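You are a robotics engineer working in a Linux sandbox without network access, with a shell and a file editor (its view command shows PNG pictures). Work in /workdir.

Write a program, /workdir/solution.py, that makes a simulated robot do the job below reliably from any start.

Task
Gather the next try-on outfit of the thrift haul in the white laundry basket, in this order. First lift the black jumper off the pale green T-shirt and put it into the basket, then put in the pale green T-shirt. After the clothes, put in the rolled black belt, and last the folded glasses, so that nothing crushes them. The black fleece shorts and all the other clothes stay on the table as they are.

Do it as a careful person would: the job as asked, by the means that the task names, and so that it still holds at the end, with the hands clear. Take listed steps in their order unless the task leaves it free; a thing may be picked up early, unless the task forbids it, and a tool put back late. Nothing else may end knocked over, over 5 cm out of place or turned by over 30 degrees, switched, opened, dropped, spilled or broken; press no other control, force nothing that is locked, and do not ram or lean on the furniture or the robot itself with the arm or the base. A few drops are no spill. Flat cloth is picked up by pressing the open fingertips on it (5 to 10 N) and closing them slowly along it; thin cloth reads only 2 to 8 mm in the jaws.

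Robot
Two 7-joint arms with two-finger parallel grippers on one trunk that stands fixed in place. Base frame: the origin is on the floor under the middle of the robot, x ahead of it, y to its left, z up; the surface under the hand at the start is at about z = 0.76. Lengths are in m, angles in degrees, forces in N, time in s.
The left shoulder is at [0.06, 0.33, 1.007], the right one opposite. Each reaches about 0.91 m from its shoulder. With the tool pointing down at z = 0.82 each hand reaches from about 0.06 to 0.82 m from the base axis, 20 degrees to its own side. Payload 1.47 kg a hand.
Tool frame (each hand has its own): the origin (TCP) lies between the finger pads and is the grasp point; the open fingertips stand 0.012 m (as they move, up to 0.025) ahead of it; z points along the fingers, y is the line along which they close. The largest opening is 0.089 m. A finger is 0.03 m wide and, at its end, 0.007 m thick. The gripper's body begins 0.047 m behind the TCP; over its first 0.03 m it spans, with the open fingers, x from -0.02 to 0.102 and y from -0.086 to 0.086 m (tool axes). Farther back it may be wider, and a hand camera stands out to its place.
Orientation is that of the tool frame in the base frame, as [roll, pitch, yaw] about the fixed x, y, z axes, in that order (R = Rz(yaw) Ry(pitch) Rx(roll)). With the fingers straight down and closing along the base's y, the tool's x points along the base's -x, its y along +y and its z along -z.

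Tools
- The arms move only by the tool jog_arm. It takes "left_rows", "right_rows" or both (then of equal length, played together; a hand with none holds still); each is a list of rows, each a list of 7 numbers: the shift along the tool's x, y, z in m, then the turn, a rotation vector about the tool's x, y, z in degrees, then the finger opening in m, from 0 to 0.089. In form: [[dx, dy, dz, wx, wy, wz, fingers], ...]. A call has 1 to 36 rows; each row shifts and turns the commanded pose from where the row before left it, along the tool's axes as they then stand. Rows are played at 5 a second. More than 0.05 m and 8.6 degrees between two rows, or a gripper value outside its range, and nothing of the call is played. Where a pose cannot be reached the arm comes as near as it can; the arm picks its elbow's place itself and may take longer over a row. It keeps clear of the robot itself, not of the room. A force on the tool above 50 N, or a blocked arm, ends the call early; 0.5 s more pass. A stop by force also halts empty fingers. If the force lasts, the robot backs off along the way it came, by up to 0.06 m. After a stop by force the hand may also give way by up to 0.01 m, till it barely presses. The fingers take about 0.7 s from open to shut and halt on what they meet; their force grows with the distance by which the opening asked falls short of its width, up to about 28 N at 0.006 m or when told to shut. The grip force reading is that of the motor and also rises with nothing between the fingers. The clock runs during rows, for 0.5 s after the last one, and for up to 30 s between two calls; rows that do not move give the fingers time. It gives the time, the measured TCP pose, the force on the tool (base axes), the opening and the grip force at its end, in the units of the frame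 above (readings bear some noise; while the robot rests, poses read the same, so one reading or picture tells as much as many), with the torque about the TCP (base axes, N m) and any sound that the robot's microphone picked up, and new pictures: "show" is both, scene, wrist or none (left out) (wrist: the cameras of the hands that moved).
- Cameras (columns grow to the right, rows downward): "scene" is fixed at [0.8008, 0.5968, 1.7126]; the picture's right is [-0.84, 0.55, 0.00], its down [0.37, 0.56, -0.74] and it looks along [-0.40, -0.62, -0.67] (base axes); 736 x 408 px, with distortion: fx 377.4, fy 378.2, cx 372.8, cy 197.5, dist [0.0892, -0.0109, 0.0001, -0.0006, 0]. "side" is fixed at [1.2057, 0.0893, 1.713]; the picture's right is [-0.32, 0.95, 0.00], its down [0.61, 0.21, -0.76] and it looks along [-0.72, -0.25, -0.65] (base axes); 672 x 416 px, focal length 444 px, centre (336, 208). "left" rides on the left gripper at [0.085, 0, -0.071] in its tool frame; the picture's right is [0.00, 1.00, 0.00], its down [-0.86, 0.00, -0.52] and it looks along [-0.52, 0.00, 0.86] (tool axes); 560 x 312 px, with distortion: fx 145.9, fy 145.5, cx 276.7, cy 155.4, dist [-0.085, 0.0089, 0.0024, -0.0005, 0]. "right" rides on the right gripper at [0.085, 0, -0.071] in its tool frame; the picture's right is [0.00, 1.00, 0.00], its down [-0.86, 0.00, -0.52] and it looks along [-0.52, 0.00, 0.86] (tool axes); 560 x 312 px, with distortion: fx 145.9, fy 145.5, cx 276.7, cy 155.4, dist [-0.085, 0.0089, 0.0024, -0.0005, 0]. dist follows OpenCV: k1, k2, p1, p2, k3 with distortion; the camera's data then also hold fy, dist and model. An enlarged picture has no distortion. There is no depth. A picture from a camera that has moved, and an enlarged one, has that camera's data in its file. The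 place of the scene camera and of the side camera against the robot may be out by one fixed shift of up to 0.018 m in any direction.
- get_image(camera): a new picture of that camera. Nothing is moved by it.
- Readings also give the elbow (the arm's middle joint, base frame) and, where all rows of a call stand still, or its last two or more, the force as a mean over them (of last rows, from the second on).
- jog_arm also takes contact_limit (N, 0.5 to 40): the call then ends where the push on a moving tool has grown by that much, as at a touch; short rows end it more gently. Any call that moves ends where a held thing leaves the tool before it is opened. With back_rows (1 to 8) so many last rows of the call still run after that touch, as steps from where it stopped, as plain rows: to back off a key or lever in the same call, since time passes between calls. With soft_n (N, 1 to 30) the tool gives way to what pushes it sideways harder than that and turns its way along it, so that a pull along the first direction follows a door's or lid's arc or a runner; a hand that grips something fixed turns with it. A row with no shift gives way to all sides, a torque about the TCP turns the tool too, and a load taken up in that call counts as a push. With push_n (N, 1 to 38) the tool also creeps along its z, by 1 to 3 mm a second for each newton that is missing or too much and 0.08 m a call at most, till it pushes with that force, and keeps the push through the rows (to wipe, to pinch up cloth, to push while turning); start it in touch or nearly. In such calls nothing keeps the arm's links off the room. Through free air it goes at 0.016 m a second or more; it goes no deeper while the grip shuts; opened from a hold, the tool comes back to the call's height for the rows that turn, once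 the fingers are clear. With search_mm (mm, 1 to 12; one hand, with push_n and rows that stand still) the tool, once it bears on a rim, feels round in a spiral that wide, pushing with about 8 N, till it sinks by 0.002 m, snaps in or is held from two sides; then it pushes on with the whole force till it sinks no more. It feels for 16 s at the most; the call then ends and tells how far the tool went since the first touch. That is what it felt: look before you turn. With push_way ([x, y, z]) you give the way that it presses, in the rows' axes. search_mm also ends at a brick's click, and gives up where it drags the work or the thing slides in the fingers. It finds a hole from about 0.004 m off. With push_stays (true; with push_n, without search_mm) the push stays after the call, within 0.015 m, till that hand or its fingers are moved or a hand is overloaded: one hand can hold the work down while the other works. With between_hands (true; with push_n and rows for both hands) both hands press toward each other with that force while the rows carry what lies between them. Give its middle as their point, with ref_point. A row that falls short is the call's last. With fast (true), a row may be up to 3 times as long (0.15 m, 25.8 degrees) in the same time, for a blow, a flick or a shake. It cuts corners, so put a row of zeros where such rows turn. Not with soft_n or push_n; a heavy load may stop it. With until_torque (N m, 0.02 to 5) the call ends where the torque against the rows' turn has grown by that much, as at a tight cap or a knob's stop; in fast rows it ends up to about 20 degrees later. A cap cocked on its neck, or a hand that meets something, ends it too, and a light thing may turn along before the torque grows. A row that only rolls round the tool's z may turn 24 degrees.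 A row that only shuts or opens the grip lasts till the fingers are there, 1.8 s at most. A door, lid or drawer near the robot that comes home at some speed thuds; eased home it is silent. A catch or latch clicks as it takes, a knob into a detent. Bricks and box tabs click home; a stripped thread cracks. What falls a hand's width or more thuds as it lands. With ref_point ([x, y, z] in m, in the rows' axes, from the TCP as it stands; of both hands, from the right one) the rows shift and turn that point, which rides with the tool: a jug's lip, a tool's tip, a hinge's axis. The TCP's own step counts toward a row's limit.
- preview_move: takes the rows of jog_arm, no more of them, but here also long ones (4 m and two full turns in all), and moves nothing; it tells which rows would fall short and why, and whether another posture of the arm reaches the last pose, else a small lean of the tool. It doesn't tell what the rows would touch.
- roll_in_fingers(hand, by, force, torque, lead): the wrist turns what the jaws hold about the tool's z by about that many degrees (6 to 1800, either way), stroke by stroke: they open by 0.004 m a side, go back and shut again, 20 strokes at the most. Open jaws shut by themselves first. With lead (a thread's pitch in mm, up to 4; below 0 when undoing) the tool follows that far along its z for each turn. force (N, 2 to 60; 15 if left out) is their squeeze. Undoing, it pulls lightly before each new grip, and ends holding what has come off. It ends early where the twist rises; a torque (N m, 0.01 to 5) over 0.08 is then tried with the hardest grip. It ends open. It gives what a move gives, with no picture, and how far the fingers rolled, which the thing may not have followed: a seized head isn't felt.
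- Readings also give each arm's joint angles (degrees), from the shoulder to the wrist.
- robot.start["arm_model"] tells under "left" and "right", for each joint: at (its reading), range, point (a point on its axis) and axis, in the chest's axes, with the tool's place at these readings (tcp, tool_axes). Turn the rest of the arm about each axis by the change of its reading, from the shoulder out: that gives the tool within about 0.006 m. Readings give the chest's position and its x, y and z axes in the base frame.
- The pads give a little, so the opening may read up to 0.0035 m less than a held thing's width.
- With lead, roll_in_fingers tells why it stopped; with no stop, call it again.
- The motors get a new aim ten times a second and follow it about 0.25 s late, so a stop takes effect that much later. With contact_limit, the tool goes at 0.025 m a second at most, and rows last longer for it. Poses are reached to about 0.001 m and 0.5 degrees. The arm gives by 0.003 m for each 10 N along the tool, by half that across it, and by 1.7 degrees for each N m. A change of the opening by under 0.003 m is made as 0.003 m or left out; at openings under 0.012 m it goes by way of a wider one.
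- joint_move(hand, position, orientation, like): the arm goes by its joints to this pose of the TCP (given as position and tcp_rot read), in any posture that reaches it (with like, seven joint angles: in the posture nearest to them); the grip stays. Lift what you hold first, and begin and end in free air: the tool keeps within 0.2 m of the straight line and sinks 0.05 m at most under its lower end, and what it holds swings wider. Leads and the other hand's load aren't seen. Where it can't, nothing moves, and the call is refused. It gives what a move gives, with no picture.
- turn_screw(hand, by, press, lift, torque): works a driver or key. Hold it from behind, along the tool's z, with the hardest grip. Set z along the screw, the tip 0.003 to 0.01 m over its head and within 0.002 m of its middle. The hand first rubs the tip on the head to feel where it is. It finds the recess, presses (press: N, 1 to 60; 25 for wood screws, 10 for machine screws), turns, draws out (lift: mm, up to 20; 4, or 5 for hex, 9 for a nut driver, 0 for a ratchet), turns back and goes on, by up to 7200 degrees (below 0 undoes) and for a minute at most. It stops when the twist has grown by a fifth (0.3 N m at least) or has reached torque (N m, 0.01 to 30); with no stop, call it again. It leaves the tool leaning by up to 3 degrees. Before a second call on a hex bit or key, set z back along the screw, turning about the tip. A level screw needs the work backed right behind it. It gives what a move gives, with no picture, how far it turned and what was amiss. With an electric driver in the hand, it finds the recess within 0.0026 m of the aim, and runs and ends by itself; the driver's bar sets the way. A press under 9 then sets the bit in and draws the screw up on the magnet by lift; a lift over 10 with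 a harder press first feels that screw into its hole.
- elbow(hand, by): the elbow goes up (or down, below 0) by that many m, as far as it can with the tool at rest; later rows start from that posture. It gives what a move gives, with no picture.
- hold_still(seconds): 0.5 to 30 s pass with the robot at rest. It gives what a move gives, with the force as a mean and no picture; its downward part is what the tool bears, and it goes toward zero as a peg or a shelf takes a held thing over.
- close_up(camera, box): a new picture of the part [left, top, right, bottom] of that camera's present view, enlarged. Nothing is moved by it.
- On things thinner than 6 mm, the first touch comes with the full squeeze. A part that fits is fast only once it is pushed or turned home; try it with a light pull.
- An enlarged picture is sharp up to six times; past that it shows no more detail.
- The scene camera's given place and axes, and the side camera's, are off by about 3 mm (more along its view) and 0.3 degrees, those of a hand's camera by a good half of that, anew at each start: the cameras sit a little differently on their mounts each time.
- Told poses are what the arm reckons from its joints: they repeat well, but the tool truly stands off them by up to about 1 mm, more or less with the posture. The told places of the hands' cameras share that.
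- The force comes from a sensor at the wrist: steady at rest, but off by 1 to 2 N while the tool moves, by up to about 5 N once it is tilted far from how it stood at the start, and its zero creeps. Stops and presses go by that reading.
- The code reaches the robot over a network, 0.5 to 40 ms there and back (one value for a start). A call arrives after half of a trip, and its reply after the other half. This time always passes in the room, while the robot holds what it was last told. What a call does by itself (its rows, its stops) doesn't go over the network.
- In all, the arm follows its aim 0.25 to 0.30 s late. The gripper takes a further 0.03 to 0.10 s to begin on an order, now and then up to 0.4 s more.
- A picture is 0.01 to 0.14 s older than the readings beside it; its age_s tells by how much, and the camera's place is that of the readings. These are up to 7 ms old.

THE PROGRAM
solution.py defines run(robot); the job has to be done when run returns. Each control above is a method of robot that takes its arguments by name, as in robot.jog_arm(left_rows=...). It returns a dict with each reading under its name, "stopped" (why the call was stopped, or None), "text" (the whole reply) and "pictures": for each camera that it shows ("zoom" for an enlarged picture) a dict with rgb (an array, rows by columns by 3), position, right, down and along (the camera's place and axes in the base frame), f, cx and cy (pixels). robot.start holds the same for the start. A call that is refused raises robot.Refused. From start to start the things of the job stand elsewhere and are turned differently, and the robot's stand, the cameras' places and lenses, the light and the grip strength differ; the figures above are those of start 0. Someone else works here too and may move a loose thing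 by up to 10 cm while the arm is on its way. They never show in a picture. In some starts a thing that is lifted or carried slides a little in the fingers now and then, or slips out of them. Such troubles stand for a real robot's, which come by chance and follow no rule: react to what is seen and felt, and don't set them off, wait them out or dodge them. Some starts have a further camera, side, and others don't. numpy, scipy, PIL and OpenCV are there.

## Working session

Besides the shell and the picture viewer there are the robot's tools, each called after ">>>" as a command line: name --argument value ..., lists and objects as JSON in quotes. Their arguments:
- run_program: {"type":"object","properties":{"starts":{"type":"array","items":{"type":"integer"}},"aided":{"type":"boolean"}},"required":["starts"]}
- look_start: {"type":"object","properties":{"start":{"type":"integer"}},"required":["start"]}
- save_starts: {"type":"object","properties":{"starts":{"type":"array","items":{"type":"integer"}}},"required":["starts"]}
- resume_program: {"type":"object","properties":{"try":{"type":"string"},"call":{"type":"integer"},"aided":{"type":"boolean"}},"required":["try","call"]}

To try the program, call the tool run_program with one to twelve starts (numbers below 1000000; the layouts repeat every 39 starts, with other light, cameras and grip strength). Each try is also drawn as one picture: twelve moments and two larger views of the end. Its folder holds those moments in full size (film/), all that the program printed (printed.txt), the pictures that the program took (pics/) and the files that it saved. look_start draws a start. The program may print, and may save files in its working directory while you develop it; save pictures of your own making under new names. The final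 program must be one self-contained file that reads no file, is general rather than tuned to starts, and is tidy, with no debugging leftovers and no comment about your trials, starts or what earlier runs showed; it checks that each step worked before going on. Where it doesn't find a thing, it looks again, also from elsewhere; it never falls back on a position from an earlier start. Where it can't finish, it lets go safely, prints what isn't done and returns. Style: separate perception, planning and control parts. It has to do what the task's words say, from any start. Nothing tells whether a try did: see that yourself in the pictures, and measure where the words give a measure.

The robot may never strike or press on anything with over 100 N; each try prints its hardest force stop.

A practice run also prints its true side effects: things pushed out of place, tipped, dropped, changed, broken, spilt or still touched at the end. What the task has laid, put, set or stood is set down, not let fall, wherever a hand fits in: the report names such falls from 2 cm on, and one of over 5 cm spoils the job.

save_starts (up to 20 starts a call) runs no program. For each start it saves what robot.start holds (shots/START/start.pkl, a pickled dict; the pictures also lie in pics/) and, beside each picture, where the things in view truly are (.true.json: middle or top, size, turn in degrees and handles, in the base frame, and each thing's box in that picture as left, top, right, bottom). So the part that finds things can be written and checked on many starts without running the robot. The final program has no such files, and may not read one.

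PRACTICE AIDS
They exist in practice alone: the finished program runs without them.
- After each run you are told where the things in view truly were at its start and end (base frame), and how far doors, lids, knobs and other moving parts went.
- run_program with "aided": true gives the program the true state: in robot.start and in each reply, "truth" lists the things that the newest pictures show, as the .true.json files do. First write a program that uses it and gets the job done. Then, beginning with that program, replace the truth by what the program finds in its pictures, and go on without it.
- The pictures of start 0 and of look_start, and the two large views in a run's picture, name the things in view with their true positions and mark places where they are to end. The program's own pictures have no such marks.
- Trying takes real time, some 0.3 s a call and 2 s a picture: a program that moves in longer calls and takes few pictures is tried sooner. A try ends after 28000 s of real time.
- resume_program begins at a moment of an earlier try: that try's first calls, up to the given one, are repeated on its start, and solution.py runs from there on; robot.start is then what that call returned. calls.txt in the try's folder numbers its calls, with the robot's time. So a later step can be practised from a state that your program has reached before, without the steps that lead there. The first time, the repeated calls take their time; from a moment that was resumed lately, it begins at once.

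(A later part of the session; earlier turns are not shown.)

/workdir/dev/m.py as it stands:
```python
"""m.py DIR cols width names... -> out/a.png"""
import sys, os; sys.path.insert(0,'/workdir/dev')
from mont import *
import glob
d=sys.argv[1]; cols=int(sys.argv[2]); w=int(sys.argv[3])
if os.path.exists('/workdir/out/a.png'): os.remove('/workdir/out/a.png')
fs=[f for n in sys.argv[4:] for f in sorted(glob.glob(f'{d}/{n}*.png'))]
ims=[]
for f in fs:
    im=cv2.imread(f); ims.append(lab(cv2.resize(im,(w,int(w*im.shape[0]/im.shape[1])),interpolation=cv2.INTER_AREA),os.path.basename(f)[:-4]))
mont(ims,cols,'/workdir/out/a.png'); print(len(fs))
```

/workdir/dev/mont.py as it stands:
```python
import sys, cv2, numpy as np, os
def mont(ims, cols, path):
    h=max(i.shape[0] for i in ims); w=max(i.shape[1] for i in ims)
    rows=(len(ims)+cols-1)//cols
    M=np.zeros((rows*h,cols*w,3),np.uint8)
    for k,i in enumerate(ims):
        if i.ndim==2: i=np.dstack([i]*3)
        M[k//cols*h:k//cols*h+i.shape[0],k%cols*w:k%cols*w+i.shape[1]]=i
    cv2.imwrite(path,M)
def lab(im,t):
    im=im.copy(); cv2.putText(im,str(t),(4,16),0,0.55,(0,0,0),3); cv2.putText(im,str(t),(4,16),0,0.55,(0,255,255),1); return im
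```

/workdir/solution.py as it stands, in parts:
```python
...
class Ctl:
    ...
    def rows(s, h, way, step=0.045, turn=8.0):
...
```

View /workdir/out/a.png

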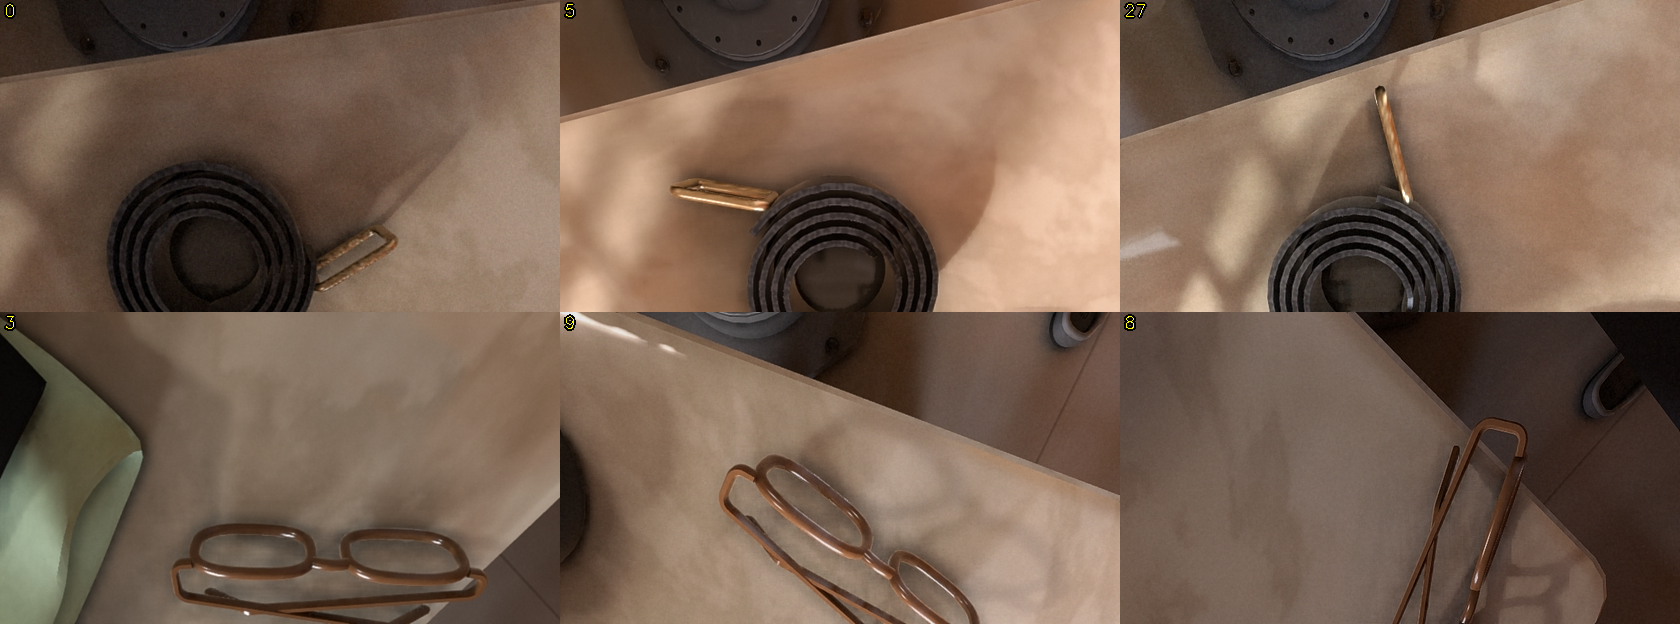

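View /workdir/out/b.png

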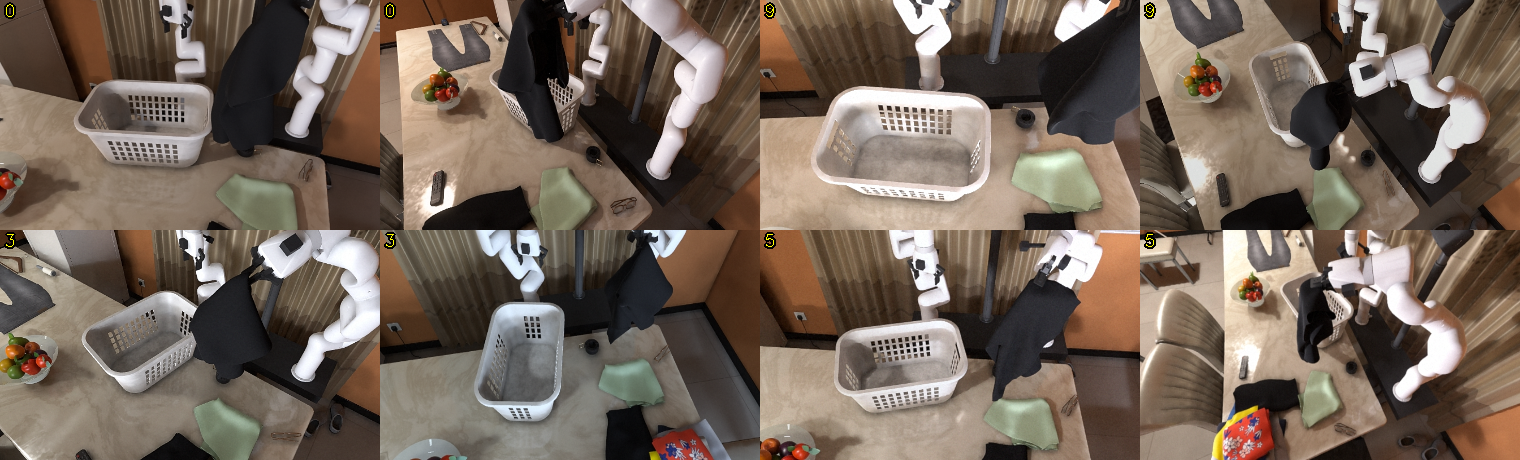

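```bash
cd /workdir; mkdir -p src; cat > src/00_head.py <<'E'
"""Gather a jumper, a T-shirt, a rolled belt and folded glasses in a laundry basket.

Parts: geometry and models, perception, planning, control, and the job itself.
Lengths are in m, forces in N and angles in degrees, all in the robot's base frame.
"""
import itertools
from dataclasses import dataclass, field

import cv2
import numpy as np
from scipy import ndimage, optimize
from scipy.spatial.transform import Rotation

HANDS = ("left", "right")
OTHER = {"left": "right", "right": "left"}
OWN_SIDE = {"left": 1.0, "right": -1.0}
UP = np.array([0.0, 0.0, 1.0])
TABLE_Z = 0.76
WIDE_OPEN = 0.089


# ---------------------------------------------------------------------------
# Geometry and models
# ---------------------------------------------------------------------------

def turn_z(angle):
    c, s = np.cos(np.radians(angle)), np.sin(np.radians(angle))
    return np.array([[c, -s, 0.0], [s, c, 0.0], [0.0, 0.0, 1.0]])


def turn_y(angle):
    c, s = np.cos(np.radians(angle)), np.sin(np.radians(angle))
    return np.array([[c, 0.0, s], [0.0, 1.0, 0.0], [-s, 0.0, c]])


def heading(angle):
    """Level unit vector(s) at that angle from the base's x."""
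    angle = np.radians(angle)
    return np.stack([np.cos(angle), np.sin(angle)], axis=-1)


def bearing(vector):
    return float(np.degrees(np.arctan2(vector[1], vector[0])))


def wrapped(angle, period=360.0):
    return (angle + period / 2) % period - period / 2


def at_height(xy, z):
    xy = np.asarray(xy, float)[..., :2]
    return np.concatenate([xy, np.broadcast_to(np.asarray(z, float)[..., None], xy.shape[:-1] + (1,))], axis=-1)


def distance(a, b):
    """Level distance between two points."""
    return float(np.hypot(a[0] - b[0], a[1] - b[1]))
E
cat > src/10_arm.py <<'E'


class ArmModel:
    """Kinematics of one arm, and spheres that cover its links and its gripper."""

    STRETCH = 0.649        # shoulder to wrist with a straight elbow
    TOOL_LENGTH = 0.247    # wrist to TCP, along the fingers
    WRIST_OFFSET = 0.076   # wrist to TCP, across the fingers

    def __init__(self, hand, start):
        model = start["arm_model"][hand]
        origin, axes = np.array(start["chest position"]), np.array(start["chest axes"])
        self.hand = hand
        self.at = np.array(model["at"])
        self.range = np.array(model["range"])
        self.points = origin + np.array(model["point"]) @ axes
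        self.axes = np.array(model["axis"]) @ axes
        self.axes /= np.linalg.norm(self.axes, axis=1, keepdims=True)
        self.tcp = origin + np.array(model["tcp"]) @ axes
        self.tool = Rotation.from_matrix((np.array(model["tool_axes"]) @ axes).T).as_matrix()
        self.shoulder = self.points[0]
        self._cross = np.array([np.cross(np.eye(3), axis) for axis in self.axes])
        self._cover()

    def _cover(self):
        p, a = self.points, self.axes * OWN_SIDE["right"] * OWN_SIDE[self.hand]
        upper = (p[2] - p[1]) / np.linalg.norm(p[2] - p[1])
        fore = a[4] * np.sign(a[4] @ (p[4] - p[3]))
        wrist_top = self.tcp - self.TOOL_LENGTH * self.tool[:, 2]

        def tool(x, y, z):
            return self.tcp + self.tool @ [x, y, z]

        chains = [
            (1, 0.048, [p[1], p[1] + 0.07 * a[1], p[1] + 0.07 * a[1] + 0.12 * upper, p[1] + 0.13 * upper]),
            (2, 0.046, [p[1] + 0.13 * upper, p[1] + 0.22 * upper, p[3], p[3] + 0.03 * a[3]]),
            (3, 0.044, [p[3], p[3] + 0.065 * a[3], p[4] - 0.25 * fore + 0.04 * a[3], p[4] - 0.23 * fore]),
            (4, 0.040, [p[4] - 0.23 * fore, p[4] - 0.13 * fore, p[4] - 0.08 * fore + 0.06 * a[5],
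                        p[4] + 0.06 * a[5], p[4]]),
            (5, 0.040, [p[4], wrist_top, tool(0, 0, -0.16)]),
            (6, 0.045, [tool(0, 0, -0.16), tool(0, 0, -0.10)]),
            (6, 0.025, [tool(0, -0.062, -0.065), tool(0, 0.062, -0.065)]),
            (6, 0.030, [tool(0.03, 0, -0.085), tool(0.075, 0, -0.085)]),
            (6, 0.016, [tool(0, -0.05, -0.03), tool(0, -0.045, 0.0)]),
            (6, 0.016, [tool(0, 0.05, -0.03), tool(0, 0.045, 0.0)]),
        ]
        spheres = []
        for link, radius, chain in chains:
            for first, last in zip(chain, chain[1:]):
                count = int(np.linalg.norm(last - first) / 0.025) + 2
                spheres += [(link, radius, centre) for centre in np.linspace(first, last, count)]
        self.sphere_link, self.sphere_radius, self._centres = (np.array(column) for column in zip(*spheres))

    def _links(self, joints):
        """Rotation and shift of every link from the model's posture, for rows of joint angles."""
        change = np.radians(np.atleast_2d(joints) - self.at)[..., None, None]
        own = np.eye(3) + np.sin(change) * self._cross + (1 - np.cos(change)) * (self._cross @ self._cross)
        own_shift = self.points - np.einsum("njab,jb->nja", own, self.points)
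        turns, shifts = own.copy(), own_shift.copy()
        for j in range(1, 7):
            turns[:, j] = turns[:, j - 1] @ own[:, j]
            shifts[:, j] = shifts[:, j - 1] + np.einsum("nab,nb->na", turns[:, j - 1], own_shift[:, j])
        return turns, shifts

    def spheres(self, joints):
        turns, shifts = self._links(joints)
        link = self.sphere_link
        return np.einsum("nsab,sb->nsa", turns[:, link], self._centres) + shifts[:, link]

    def forward(self, joints):
        """TCP, tool axes, Jacobian (per radian), joint points and joint axes for rows of joint angles."""
        turns, shifts = self._links(joints)
        points = np.einsum("njab,jb->nja", turns, self.points) + shifts
        axes = np.einsum("njab,jb->nja", turns, self.axes)
        tcp = turns[:, 6] @ self.tcp + shifts[:, 6]
        jacobian = np.concatenate([np.cross(axes, tcp[:, None] - points), axes], axis=2).transpose(0, 2, 1)
        return tcp, turns[:, 6] @ self.tool, jacobian, points, axes
E
cat > src/20_view.py <<'E'


# ---------------------------------------------------------------------------
# Perception
# ---------------------------------------------------------------------------

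class View:
    """One picture with its camera."""

    def __init__(self, picture):
        self.rgb = np.asarray(picture["rgb"])
        self.position = np.array(picture["position"], float)
        self.axes = np.array([picture["right"], picture["down"], picture["along"]], float)
        self.focal = np.array([picture["f"], picture.get("fy", picture["f"])], float)
        self.centre = np.array([picture["cx"], picture["cy"]], float)
        self.dist = np.array(picture.get("dist", np.zeros(5)), float)

    def project(self, points):
        """Pixels of base points, and which of them fall in the picture."""
        local = (np.asarray(points, float) - self.position) @ self.axes.T
        depth = np.maximum(local[..., 2], 1e-3)
        x, y = np.clip(local[..., 0] / depth, -4, 4), np.clip(local[..., 1] / depth, -4, 4)
        k1, k2, p1, p2, k3 = self.dist
        r2 = x * x + y * y
        scale = 1 + r2 * (k1 + r2 * (k2 + r2 * k3))
        pixels = np.stack([x * scale + 2 * p1 * x * y + p2 * (r2 + 2 * x * x),
                           y * scale + p1 * (r2 + 2 * y * y) + 2 * p2 * x * y], axis=-1) * self.focal + self.centre
        size = np.array(self.rgb.shape[1::-1])
        limit = 1.6 * np.sum((size / 2 / self.focal) ** 2) if self.dist.any() else np.inf
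        inside = (local[..., 2] > 0.02) & (r2 < limit) & np.all((pixels > 1) & (pixels < size - 2), axis=-1)
        return pixels, inside
E
cat > dev/lib.py <<'E'
import glob, pickle, json, sys, os
sys.path.insert(0,'/workdir/dev')
from mont import *
for f in sorted(glob.glob('/workdir/src/*.py')): exec(compile(open(f).read(), f, 'exec'))
STARTS=[i for i in range(40) if i!=31]
def shot(i): return pickle.load(open(f'/workdir/shots/{i}/start.pkl','rb'))
def truth(i):
    th={}
    for f in glob.glob(f'/workdir/shots/{i}/pics/*.true.json'):
        for t in json.load(open(f))['things']: th[t['name']]=t
    return th
def load_pic(path):
    d=json.load(open(path[:-4]+'.json')); d['rgb']=cv2.imread(path)[...,::-1].copy(); return d
E
cat > /tmp/o.py <<'E'
exec(open('/workdir/dev/lib.py').read())
ims=[]
for i,c in [(4,'side'),(21,'side'),(1,'side'),(13,'scene')]:
    s=shot(i); v=View(s['pictures'][c]); k=1.6
    im=cv2.resize(v.rgb[...,::-1],None,fx=k,fy=k)
    for h in HANDS:
        m=ArmModel(h,s); S=m.spheres(s[h+'_joint angles'])[0]
        px,ok=v.project(S); d=(S-v.position)@v.axes[2]
        for l in range(1,7):
            mask=np.zeros(im.shape[:2],np.uint8)
            for p,r,dd,ll in zip(px,m.sphere_radius,d,m.sphere_link):
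                if ll==l: cv2.circle(mask,tuple(int(a*k) for a in p),int(r*v.focal[0]/dd*k),255,-1)
            cv2.drawContours(im,cv2.findContours(mask,0,1)[0],-1,[(0,0,255),(0,160,0),(255,0,0)][l%3],1)
    ims.append(im[:470,330:1050] )
mont(ims,2,'/workdir/out/a.png')
E
python3 /tmp/o.py
```

```text
(no output)
```

View /workdir/out/a.png

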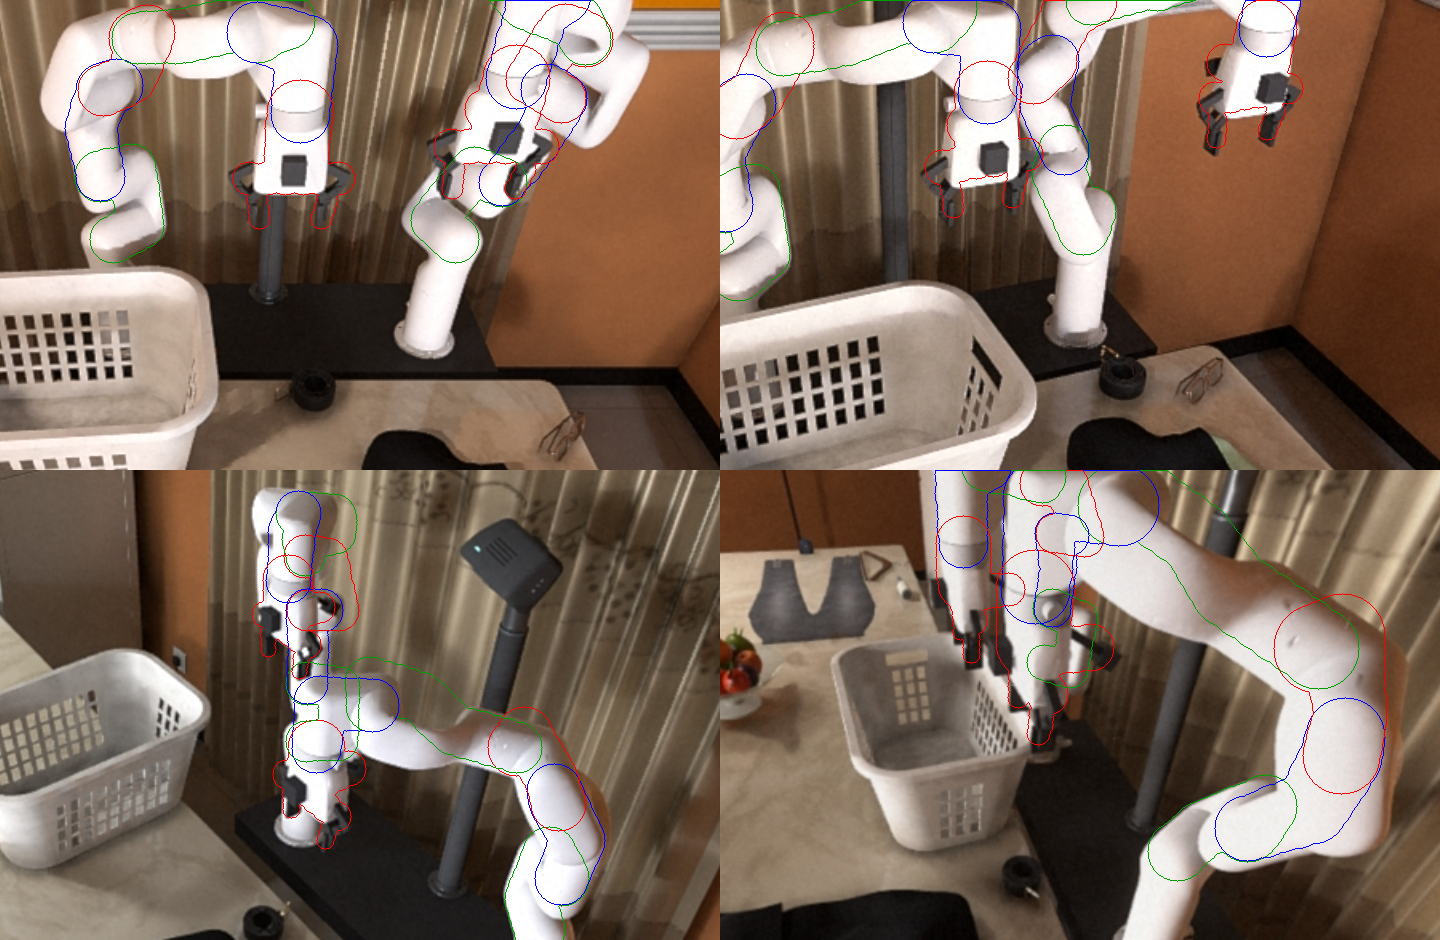

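```bash
cd /workdir; python3 - <<'E'
s=open('src/10_arm.py').read()
old=s[s.index("        chains = ["):s.index("            (6, 0.045,")]
new='''        chains = [
            (1, 0.048, [p[1], p[1] + 0.075 * a[1], p[1] + 0.075 * a[1] + 0.10 * upper, p[1] + 0.12 * upper]),
            (2, 0.046, [p[1] + 0.13 * upper, p[1] + 0.21 * upper, p[3], p[3] - 0.03 * a[3]]),
            (3, 0.046, [p[3] - 0.03 * a[3], p[3] - 0.075 * a[3], p[4] - 0.26 * fore - 0.05 * a[3],
                        p[4] - 0.24 * fore]),
            (4, 0.040, [p[4] - 0.23 * fore, p[4] - 0.15 * fore, p[4] - 0.08 * fore - 0.05 * a[5],
                        p[4] - 0.05 * a[5], p[4] + 0.01 * a[5]]),
            (5, 0.042, [p[4], wrist_top, tool(0, 0, -0.16)]),
'''
s=s.replace(old,new).replace('self.axes * OWN_SIDE["right"] * OWN_SIDE[self.hand]','-OWN_SIDE[self.hand] * self.axes')
s=s.replace('''            (6, 0.030, [tool(0.03, 0, -0.085), tool(0.075, 0, -0.085)]),
''','''            (6, 0.030, [tool(-0.025, 0, -0.09), tool(0.075, 0, -0.085)]),
''')
open('src/10_arm.py','w').write(s)
E
cat > /tmp/o.py <<'E'
exec(open('/workdir/dev/lib.py').read())
ims=[]
s0=shot(0)
L=[(shot(i),shot(i)['pictures'][c],None) for i,c in [(4,'side'),(1,'side')]]
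L+=[(s0,load_pic('runs/004_start0/pics/007_scene.png'),{'left':[44.7, 33.1, -27.2, 101.2, 19.2, 49.5, -171.3],'right':[18.9, -26.3, -29.1, 62.6, -19.2, 139.1, -152.5]})]
L+=[(s0,load_pic('runs/004_start0/pics/013_side.png'),{'left':[56.6, -13.7, -29.6, 110.8, -10.7, 51.2, -147.3],'right':[18.9, -26.3, -29.1, 62.6, -19.2, 139.1, -152.5]})]
for s,p,q in L:
    v=View(p); k=1.6
    im=cv2.resize(v.rgb[...,::-1],None,fx=k,fy=k)
    for h in HANDS:
        m=ArmModel(h,s); S=m.spheres(q[h] if q else s[h+'_joint angles'])[0]
        px,ok=v.project(S); d=(S-v.position)@v.axes[2]
        for l in range(1,7):
            mask=np.zeros(im.shape[:2],np.uint8)
            for p,r,dd,ll in zip(px,m.sphere_radius,d,m.sphere_link):
                if ll==l: cv2.circle(mask,tuple(int(a*k) for a in p),int(r*v.focal[0]/dd*k),255,-1)
            cv2.drawContours(im,cv2.findContours(mask,0,1)[0],-1,[(0,0,255),(0,160,0),(255,0,0)][l%3],1)
    ims.append(im[:520,360:1050] )
mont(ims,2,'/workdir/out/a.png')
E
python3 /tmp/o.py
```

```text
(no output)
```

View /workdir/out/a.png

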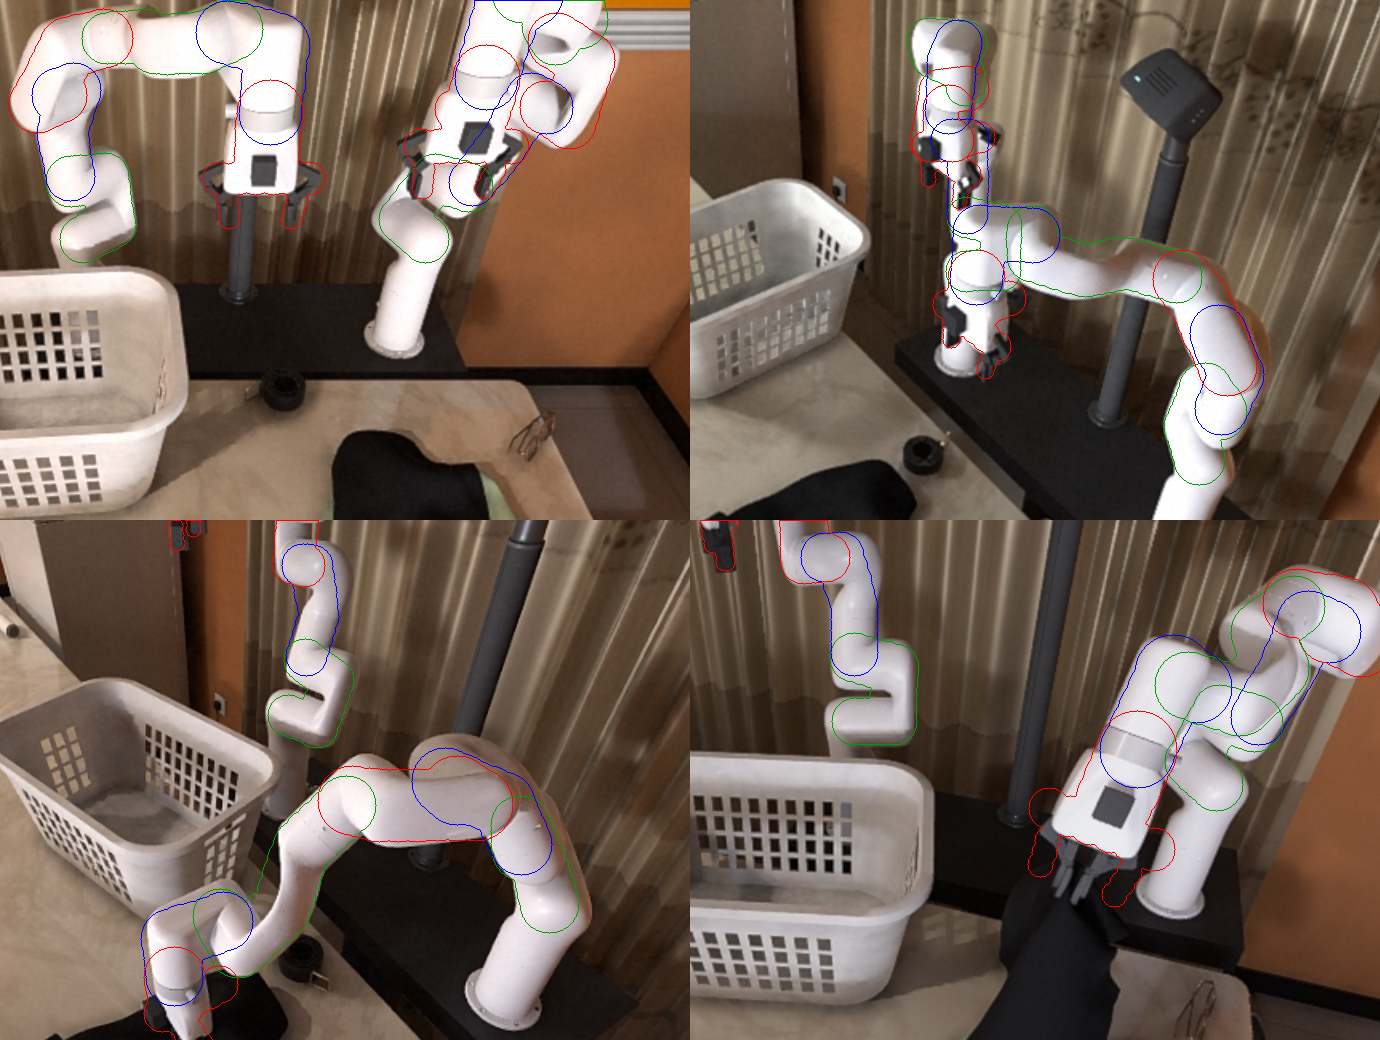

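```bash
cd /workdir
cat > /tmp/o.py <<'E'
exec(open('/workdir/dev/lib.py').read())
def rr(a,b,r,n=12):
    pts=[]
    for k,(sx,sy) in enumerate([(1,1),(-1,1),(-1,-1),(1,-1)]):
        pts+=list(np.array([sx*(a-r),sy*(b-r)])+r*heading(np.linspace(0,90,n)+90*k))
    return np.array(pts)
ims=[]
for i,c in [(26,'scene'),(7,'scene'),(38,'side'),(7,'right')]:
    s=shot(i); v=View(s['pictures'][c]); k=2.3; t=truth(i)['laundry basket']
    im=cv2.resize(v.rgb[...,::-1],None,fx=k,fy=k,interpolation=cv2.INTER_CUBIC)
    for (a,b,r,z,col) in [(.29,.195,.10,1.03,(0,0,255)),(.268,.173,.078,1.03,(0,200,0)),(.23,.135,.07,.767,(255,0,0))]:
        P=at_height(rr(a,b,r)@turn_z(t['yaw'])[:2,:2].T+t['centre'][:2],z)
        P=np.concatenate([np.linspace(p,q,6) for p,q in zip(P,np.roll(P,-1,0))])
        px,_=v.project(P); cv2.polylines(im,[np.round((px+.5)*k-.5).astype(np.int32)],True,col,1)
    cc=(v.project(np.array(t['centre']))[0]*k).astype(int)
    ims.append(im[max(0,cc[1]-280):cc[1]+230,max(0,cc[0]-350):cc[0]+350] )
mont(ims,2,'/workdir/out/a.png')
E
python3 /tmp/o.py
```

```text
(no output)
```

View /workdir/out/a.png

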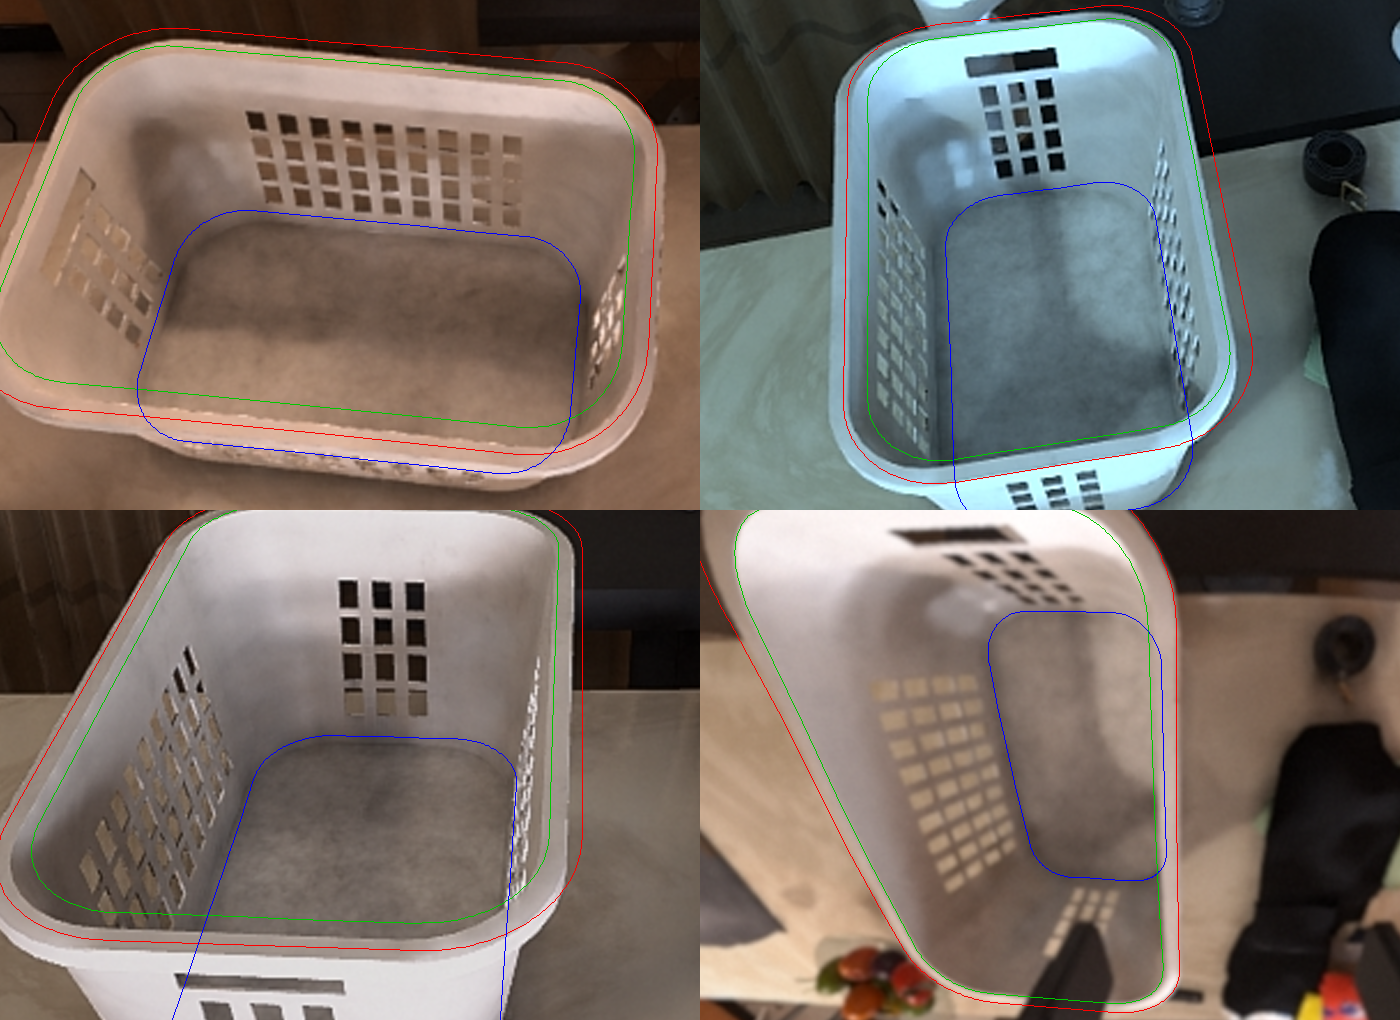

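```bash
cd /workdir; cat >> src/10_arm.py <<'E'

    def polar(self, points):
        """Bearing, level distance and height of points, seen from the shoulder."""
        offset = np.asarray(points, float) - self.shoulder
        return (np.degrees(np.arctan2(offset[..., 1], offset[..., 0])),
                np.hypot(offset[..., 0], offset[..., 1]), offset[..., 2])

    def wrist(self, points, lean):
        """Place of the wrist in the arm's upright plane, with the fingers leaning outward by lean."""
        _, out, up = self.polar(points)
        s, c = np.sin(np.radians(lean)), np.cos(np.radians(lean))
        return (out - self.TOOL_LENGTH * s - self.WRIST_OFFSET * c,
                up + self.TOOL_LENGTH * c - self.WRIST_OFFSET * s)

    def least_lean(self, points, slack=0.015):
        """The smallest outward lean of the fingers that brings points within reach; NaN where none does."""
        leans = np.arange(0.0, 150.0)
        span = np.hypot(*self.wrist(np.asarray(points, float)[..., None, :], leans))
        within = span <= self.STRETCH - slack
        return np.where(within.any(axis=-1), leans[within.argmax(axis=-1)], np.nan)

    def upright_joints(self, points, lean, roll):
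        """Joint angles of the elbow-up posture; NaN where the pose is out of reach."""
        out, up = self.wrist(points, lean)
        upper, fore = np.hypot(0.293, 0.0525), np.hypot(0.3425, 0.0775)
        upper_set, fore_set = np.degrees(np.arctan2(0.0525, 0.293)), np.degrees(np.arctan2(0.0775, 0.3425))
        cosine = (out ** 2 + up ** 2 - upper ** 2 - fore ** 2) / (2 * upper * fore)
        bend = np.arccos(np.where(np.abs(cosine) < 1, cosine, np.nan))
        pitch = np.arctan2(out, up) - np.arctan2(fore * np.sin(bend), upper + fore * np.cos(bend))
        second, fourth = np.degrees(pitch) - upper_set, np.degrees(bend) + upper_set + fore_set
        first = -OWN_SIDE[self.hand] * self.polar(points)[0]
        joints = np.stack(np.broadcast_arrays(first, second, 0.0, fourth, 0.0, 180 - second - fourth - lean, roll), -1)
        within = np.all((joints > self.range[:, 0] + 3) & (joints < self.range[:, 1] - 3), axis=-1)
        return np.where(within[..., None], joints, np.nan)

    def orientation(self, point, lean, roll):
        """Tool axes of the elbow-up posture; roll is the last joint's angle, 0 with the camera outermost."""
        spin = OWN_SIDE[self.hand] * (roll + 180.0)
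        return turn_z(self.polar(point)[0]) @ turn_y(-lean) @ turn_z(spin) @ np.diag([-1.0, 1.0, -1.0])

    def roll_for(self, point, closing):
        """The roll at which the tool's y has that bearing."""
        return wrapped(OWN_SIDE[self.hand] * (closing - 90.0 - self.polar(point)[0]) - 180.0)


@dataclass
class Basket:
    """The laundry basket: a tapered tub with rounded corners and a flat rim."""

    centre: np.ndarray
    yaw: float

    RIM_Z = TABLE_Z + 0.27
    FLOOR_Z = TABLE_Z + 0.007
    RIM = (0.290, 0.195, 0.100)      # half length, half width, corner radius
    MOUTH = (0.268, 0.173, 0.078)
    FLOOR = (0.230, 0.135, 0.070)

    def to_base(self, local):
        return np.asarray(local) @ turn_z(self.yaw)[:2, :2].T + self.centre

    def outside(self, points, shape):
        """Level distance of points beyond a rounded rectangle round the basket's middle; negative within."""
        half_length, half_width, radius = shape
        local = np.abs((np.asarray(points, float)[..., :2] - self.centre) @ turn_z(self.yaw)[:2, :2])
        x, y = local[..., 0] - half_length + radius, local[..., 1] - half_width + radius
        return np.hypot(np.maximum(x, 0), np.maximum(y, 0)) + np.minimum(np.maximum(x, y), 0) - radius

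    def gap(self, points):
        """Distance of points from the basket's walls and rim."""
        z = points[..., 2]
        share = np.clip((z - self.FLOOR_Z) / (self.RIM_Z - self.FLOOR_Z), 0, 1)
        wall_shape = [low + share * (high - low) for low, high in zip(self.FLOOR, self.MOUTH)]
        wall = np.hypot(self.outside(points, wall_shape), np.maximum(z - self.RIM_Z, 0))
        beside = np.maximum(np.maximum(self.outside(points, self.RIM), -self.outside(points, self.MOUTH)), 0)
        return np.minimum(wall, np.hypot(beside, np.maximum(np.abs(z - self.RIM_Z + 0.01) - 0.01, 0)))
E
cat > /tmp/o.py <<'E'
exec(open('/workdir/dev/lib.py').read())
np.set_printoptions(precision=3,suppress=True,linewidth=200)
s=shot(0)
for h in HANDS:
    m=ArmModel(h,s); p=np.array([.5,.1,1.1]); q=m.upright_joints(p,30,40); t,R,*_=m.forward(q); print(q,t,np.degrees(Rotation.from_matrix(R[0].T@m.orientation(p,30,40)).magnitude()), bearing(m.orientation(p,0,m.roll_for(p,33))[:,1]))
def clear(m,B,P,lean,roll):
    q=m.upright_joints(P,lean,roll).reshape(-1,7); ok=~np.isnan(q).any(1)
    c=np.full(len(q),-1.)
    if ok.any(): c[ok]=(B.gap(m.spheres(q[ok]))-m.sphere_radius).min(1)
    return c
for i in STARTS[:-1]:
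    s=shot(i); T=truth(i); b=T['laundry basket']; B=Basket(np.array(b['centre'][:2]),b['yaw'])
    out=f'{i:2d} '
    for h in HANDS:
        m=ArmModel(h,s); out+=f'|{h[0].upper()} '
        for n,d,z in [('black jumper',(-.03,0),.80),('pale green T-shirt',(0,0),.78),('rolled belt',(0,0),.78),('folded glasses',(0,0),.78)]:
            p=at_height(np.array(T[n]['centre'][:2])+d,z); best=None
            L=np.arange(0,45,3.); c=np.max([clear(m,B,p,L,r) for r in (0,90,-90)],0); ok=c>0.02
            out+=(f'{int(L[ok.argmax()]):2d} ' if ok.any() else ' - ')
        G=B.to_base(np.mgrid[-.2:.201:.02,-.1:.101:.02].reshape(2,-1).T); dep=-B.outside(G,B.MOUTH)
        r=m.polar(at_height(G,0))[1]; top=1.007+np.sqrt(np.maximum(0.893**2-r**2,0))-1.03
        out+=f' hang {top[dep>0.11].max():.2f} '
        for z in (0.90,0.82):
            best=-1
            for lean in (0,10,20,30):
                c=np.max([clear(m,B,at_height(G,z),lean,r) for r in (0,90,-90)],0); c[dep<0.11]=-1
                if c.max()>0.02: best=lean;break
            out+=f'{best:3d}'
        out+=' '
    print(out)
E
python3 /tmp/o.py
```

```text
[ 27.603 -18.44    0.    125.38    0.     43.061  40.   ] [[0.5 0.1 1.1]] 0.028924449578650924 33.00000000000005
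[ 44.342   4.452   0.    101.421   0.     44.127  40.   ] [[0.5 0.1 1.1]] 0.032927267305770155 33.00000000000001
 0 |L  0  0  0  0  hang 0.60   0  0 |R  - 15  0 18  hang 0.82   0  0 
 1 |L  0  0  0  0  hang -0.02  -1 -1 |R  0  0  0  0  hang 0.78   0  0 
 2 |L  0  0  0  0  hang 0.39  -1 -1 |R  - 27  0 12  hang 0.69   0  0 
 3 |L  0  0  0  0  hang 0.52   0 -1 |R  6 15  -  -  hang 0.82   0  0 
 4 |L  0  0  0  0  hang 0.57   0  0 |R 18 33  0  -  hang 0.83   0  0 
 5 |L  0  0  0  0  hang 0.54   0 -1 |R  6 15  0  -  hang 0.82   0  0 
 6 |L  0  0  0  0  hang 0.59   0  0 |R  0  0  - 15  hang 0.83   0  0 
 7 |L  0  0  0  0  hang 0.62   0  0 |R 12 21  0 18  hang 0.84   0  0 
 8 |L  0  0  0  0  hang 0.44  20 -1 |R  3  9  0  6  hang 0.75   0  0 
 9 |L  0  0  0  0  hang 0.48  10 -1 |R  6 12  0  0  hang 0.77   0  0 
10 |L  0  0  0  0  hang 0.65   0  0 |R  -  -  0  -  hang 0.81   0  0 
11 |L  0  0  0  0  hang 0.60   0  0 |R  -  -  0 33  hang 0.83   0  0 
12 |L  0  0  0  0  hang 0.65   0  0 |R  -  -  0 27  hang 0.83   0  0 
13 |L  0  0  0  0  hang 0.72   0  0 |R  -  -  -  -  hang 0.83   0  0 
14 |L  0  0  0  0  hang 0.55   0 -1 |R  6 15  0 24  hang 0.81   0  0 
15 |L  0  0  0  0  hang 0.62   0  0 |R  9 15  0  -  hang 0.83   0  0 
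16 |L  0  0  0  0  hang 0.58   0  0 |R  9 18  -  0  hang 0.84   0  0 
17 |L  0  0  0  -  hang 0.64   0  0 |R  -  -  0  6  hang 0.84   0  0 
18 |L  0  0  0  0  hang 0.58   0  0 |R 15 27  0  0  hang 0.81   0  0 
19 |L  0  0  0  -  hang 0.56   0  0 |R  6 15  -  6  hang 0.81   0  0 
20 |L  0  0  0  0  hang 0.64   0  0 |R 21  -  0  0  hang 0.84   0  0 
21 |L  0  0  -  0  hang 0.70   0  0 |R  -  -  0  -  hang 0.83   0  0 
22 |L  0  0  0  0  hang 0.54   0 -1 |R 15 27  -  -  hang 0.81   0  0 
23 |L  0  0  0  0  hang 0.58   0  0 |R  0  3  0  0  hang 0.83   0  0 
24 |L  0  0  0  0  hang 0.57   0  0 |R 15 27  -  9  hang 0.82   0  0 
25 |L  0  0  0  -  hang 0.59   0  0 |R  6 15  0  0  hang 0.81   0  0 
26 |L  3  0  0  0  hang -0.02  -1 -1 |R  9 12  0  0  hang 0.69   0  0 
27 |L  0  0  0  0  hang 0.60   0  0 |R  - 15  -  6  hang 0.81   0  0 
28 |L  0  0  0  0  hang -0.02  -1 -1 |R  0  0  0  0  hang 0.75   0  0 
29 |L  0  0  0  0  hang 0.61   0  0 |R 30  -  0 27  hang 0.83   0  0 
30 |L  0  0  0  0  hang 0.63   0  0 |R  3 15  0 27  hang 0.82   0  0 
32 |L  0  0  0  0  hang 0.60   0  0 |R  0  0  -  3  hang 0.83   0  0 
33 |L  0  0  0  0  hang 0.61   0  0 |R 15 30  0  0  hang 0.83   0  0 
34 |L  0  0  0  0  hang 0.62   0  0 |R 15 27  0  -  hang 0.81   0  0 
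35 |L  0  0  0  0  hang 0.57   0 -1 |R 27  -  0  -  hang 0.82   0  0 
36 |L  0  0  0  0  hang 0.58   0  0 |R  6 15  0 15  hang 0.80   0  0 
37 |L  0  0  0  0  hang -0.02  -1 -1 |R  0  0  0  0  hang 0.79   0  0 
38 |L 12  3  0  0  hang 0.20  -1 -1 |R 27 33  0 12  hang 0.69   0  0 
```

```bash
cd /workdir
cat src/00_head.py src/10_arm.py src/20_view.py > solution.py; cat >> solution.py <<'E'

import pickle
def run(robot):
    log = open('log.txt', 'w')
    st = [robot.start]
    M = {h: ArmModel(h, robot.start) for h in HANDS}
    T = {t['name']: t for t in robot.start['truth']}
    cur = {}
    def show(h, tag):
        s = st[0]; print(tag, h, s['clock'], s[h + '_position'], s[h + '_joint angles'], 'want', np.round(M[h].upright_joints(*cur[h])).tolist(), s['stopped'], [k for k in s if 'reach' in k], file=log, flush=True)
    def jm(h, p, lean, roll):
        p = np.array(p); R = M[h].orientation(p, lean, roll); cur[h] = (p, lean, roll)
        try:
            st[0] = robot.joint_move(hand=h, position=p.tolist(), orientation=Rotation.from_matrix(R).as_euler('xyz', degrees=True).tolist(), like=M[h].upright_joints(p, lean, roll).tolist())
        except robot.Refused as e: print('refused', e, file=log)
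        show(h, 'jm')
    def jog(h, p, lean, roll, **k):
        m = M[h]; p = np.array(p); A = np.array([*m.polar(cur[h][0]), *cur[h][1:]]); B = np.array([*m.polar(p), lean, roll])
        n = int(max(np.linalg.norm(p - cur[h][0]) / 0.035, (abs(B - A)[[0, 3, 4]]).sum() / 7.5)) + 1
        P = np.array(st[0][h + '_position']); R = Rotation.from_euler('xyz', st[0][h + '_tcp_rot'], degrees=True).as_matrix(); rows = []
        for a in np.linspace(A, B, n + 1)[1:]:
            q = m.shoulder + at_height(a[1] * heading(a[0]), a[2]); Q = m.orientation(q, a[3], a[4])
            rows.append([*(R.T @ (q - P)).tolist(), *Rotation.from_matrix(R.T @ Q).as_rotvec(degrees=True).tolist(), 0.089]); P, R = q, Q
        for i in range(0, n, 36): st[0] = robot.jog_arm(**{h + '_rows': rows[i:i + 36]}, **k)
        cur[h] = (p, lean, roll); show(h, 'jog')
    def pol(h, az, r, z): return M[h].shoulder * [1, 1, 0] + at_height(r * heading(az), z)
    jm('right', pol('right', 0, 0.33, 1.38), 20, 0)
    jm('left', pol('left', -15, 0.33, 1.38), 20, 0)
    robot.get_image(camera='left'); robot.get_image(camera='right')
    robot.close_up(camera='left', box=[110, 0, 450, 190])
    b = np.array(T['folded glasses']['centre']); az, r, _ = M['left'].polar(b)
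    jog('left', pol('left', az, max(r, 0.27), 1.05), 0, 0, show='wrist')
    v = View(st[0]['pictures']['left']); px, _ = v.project(b); box = [int(px[0] - 70), int(px[1] - 39), int(px[0] + 70), int(px[1] + 39)]
    robot.close_up(camera='left', box=box)
    jog('left', pol('left', az, max(r, 0.27), 0.92), 0, 70, show='wrist')
    v = View(st[0]['pictures']['left']); px, _ = v.project(b); box = [int(px[0] - 110), int(px[1] - 61), int(px[0] + 110), int(px[1] + 61)]
    robot.close_up(camera='left', box=box)
    jog('left', pol('left', az, 0.3, 1.15), 0, 0)
    b = np.array(T['rolled belt']['centre']); az, r, _ = M['left'].polar(b)
    jog('left', pol('left', az, max(r, 0.27), 1.1), 0, 0, show='wrist')
    v = View(st[0]['pictures']['left']); px, _ = v.project(b); box = [int(px[0] - 60), int(px[1] - 34), int(px[0] + 60), int(px[1] + 34)]
    robot.close_up(camera='left', box=box)
    jog('right', pol('right', -70, 0.33, 1.38), 20, 0, show='wrist')
    jog('left', pol('left', -55, 0.68, 1.2), 15, 0)
    st[0] = robot.elbow(hand='left', by=0.2); show('left', 'elbow')
    jm('left', *cur['left'])
E
```

```text
(no output)
```

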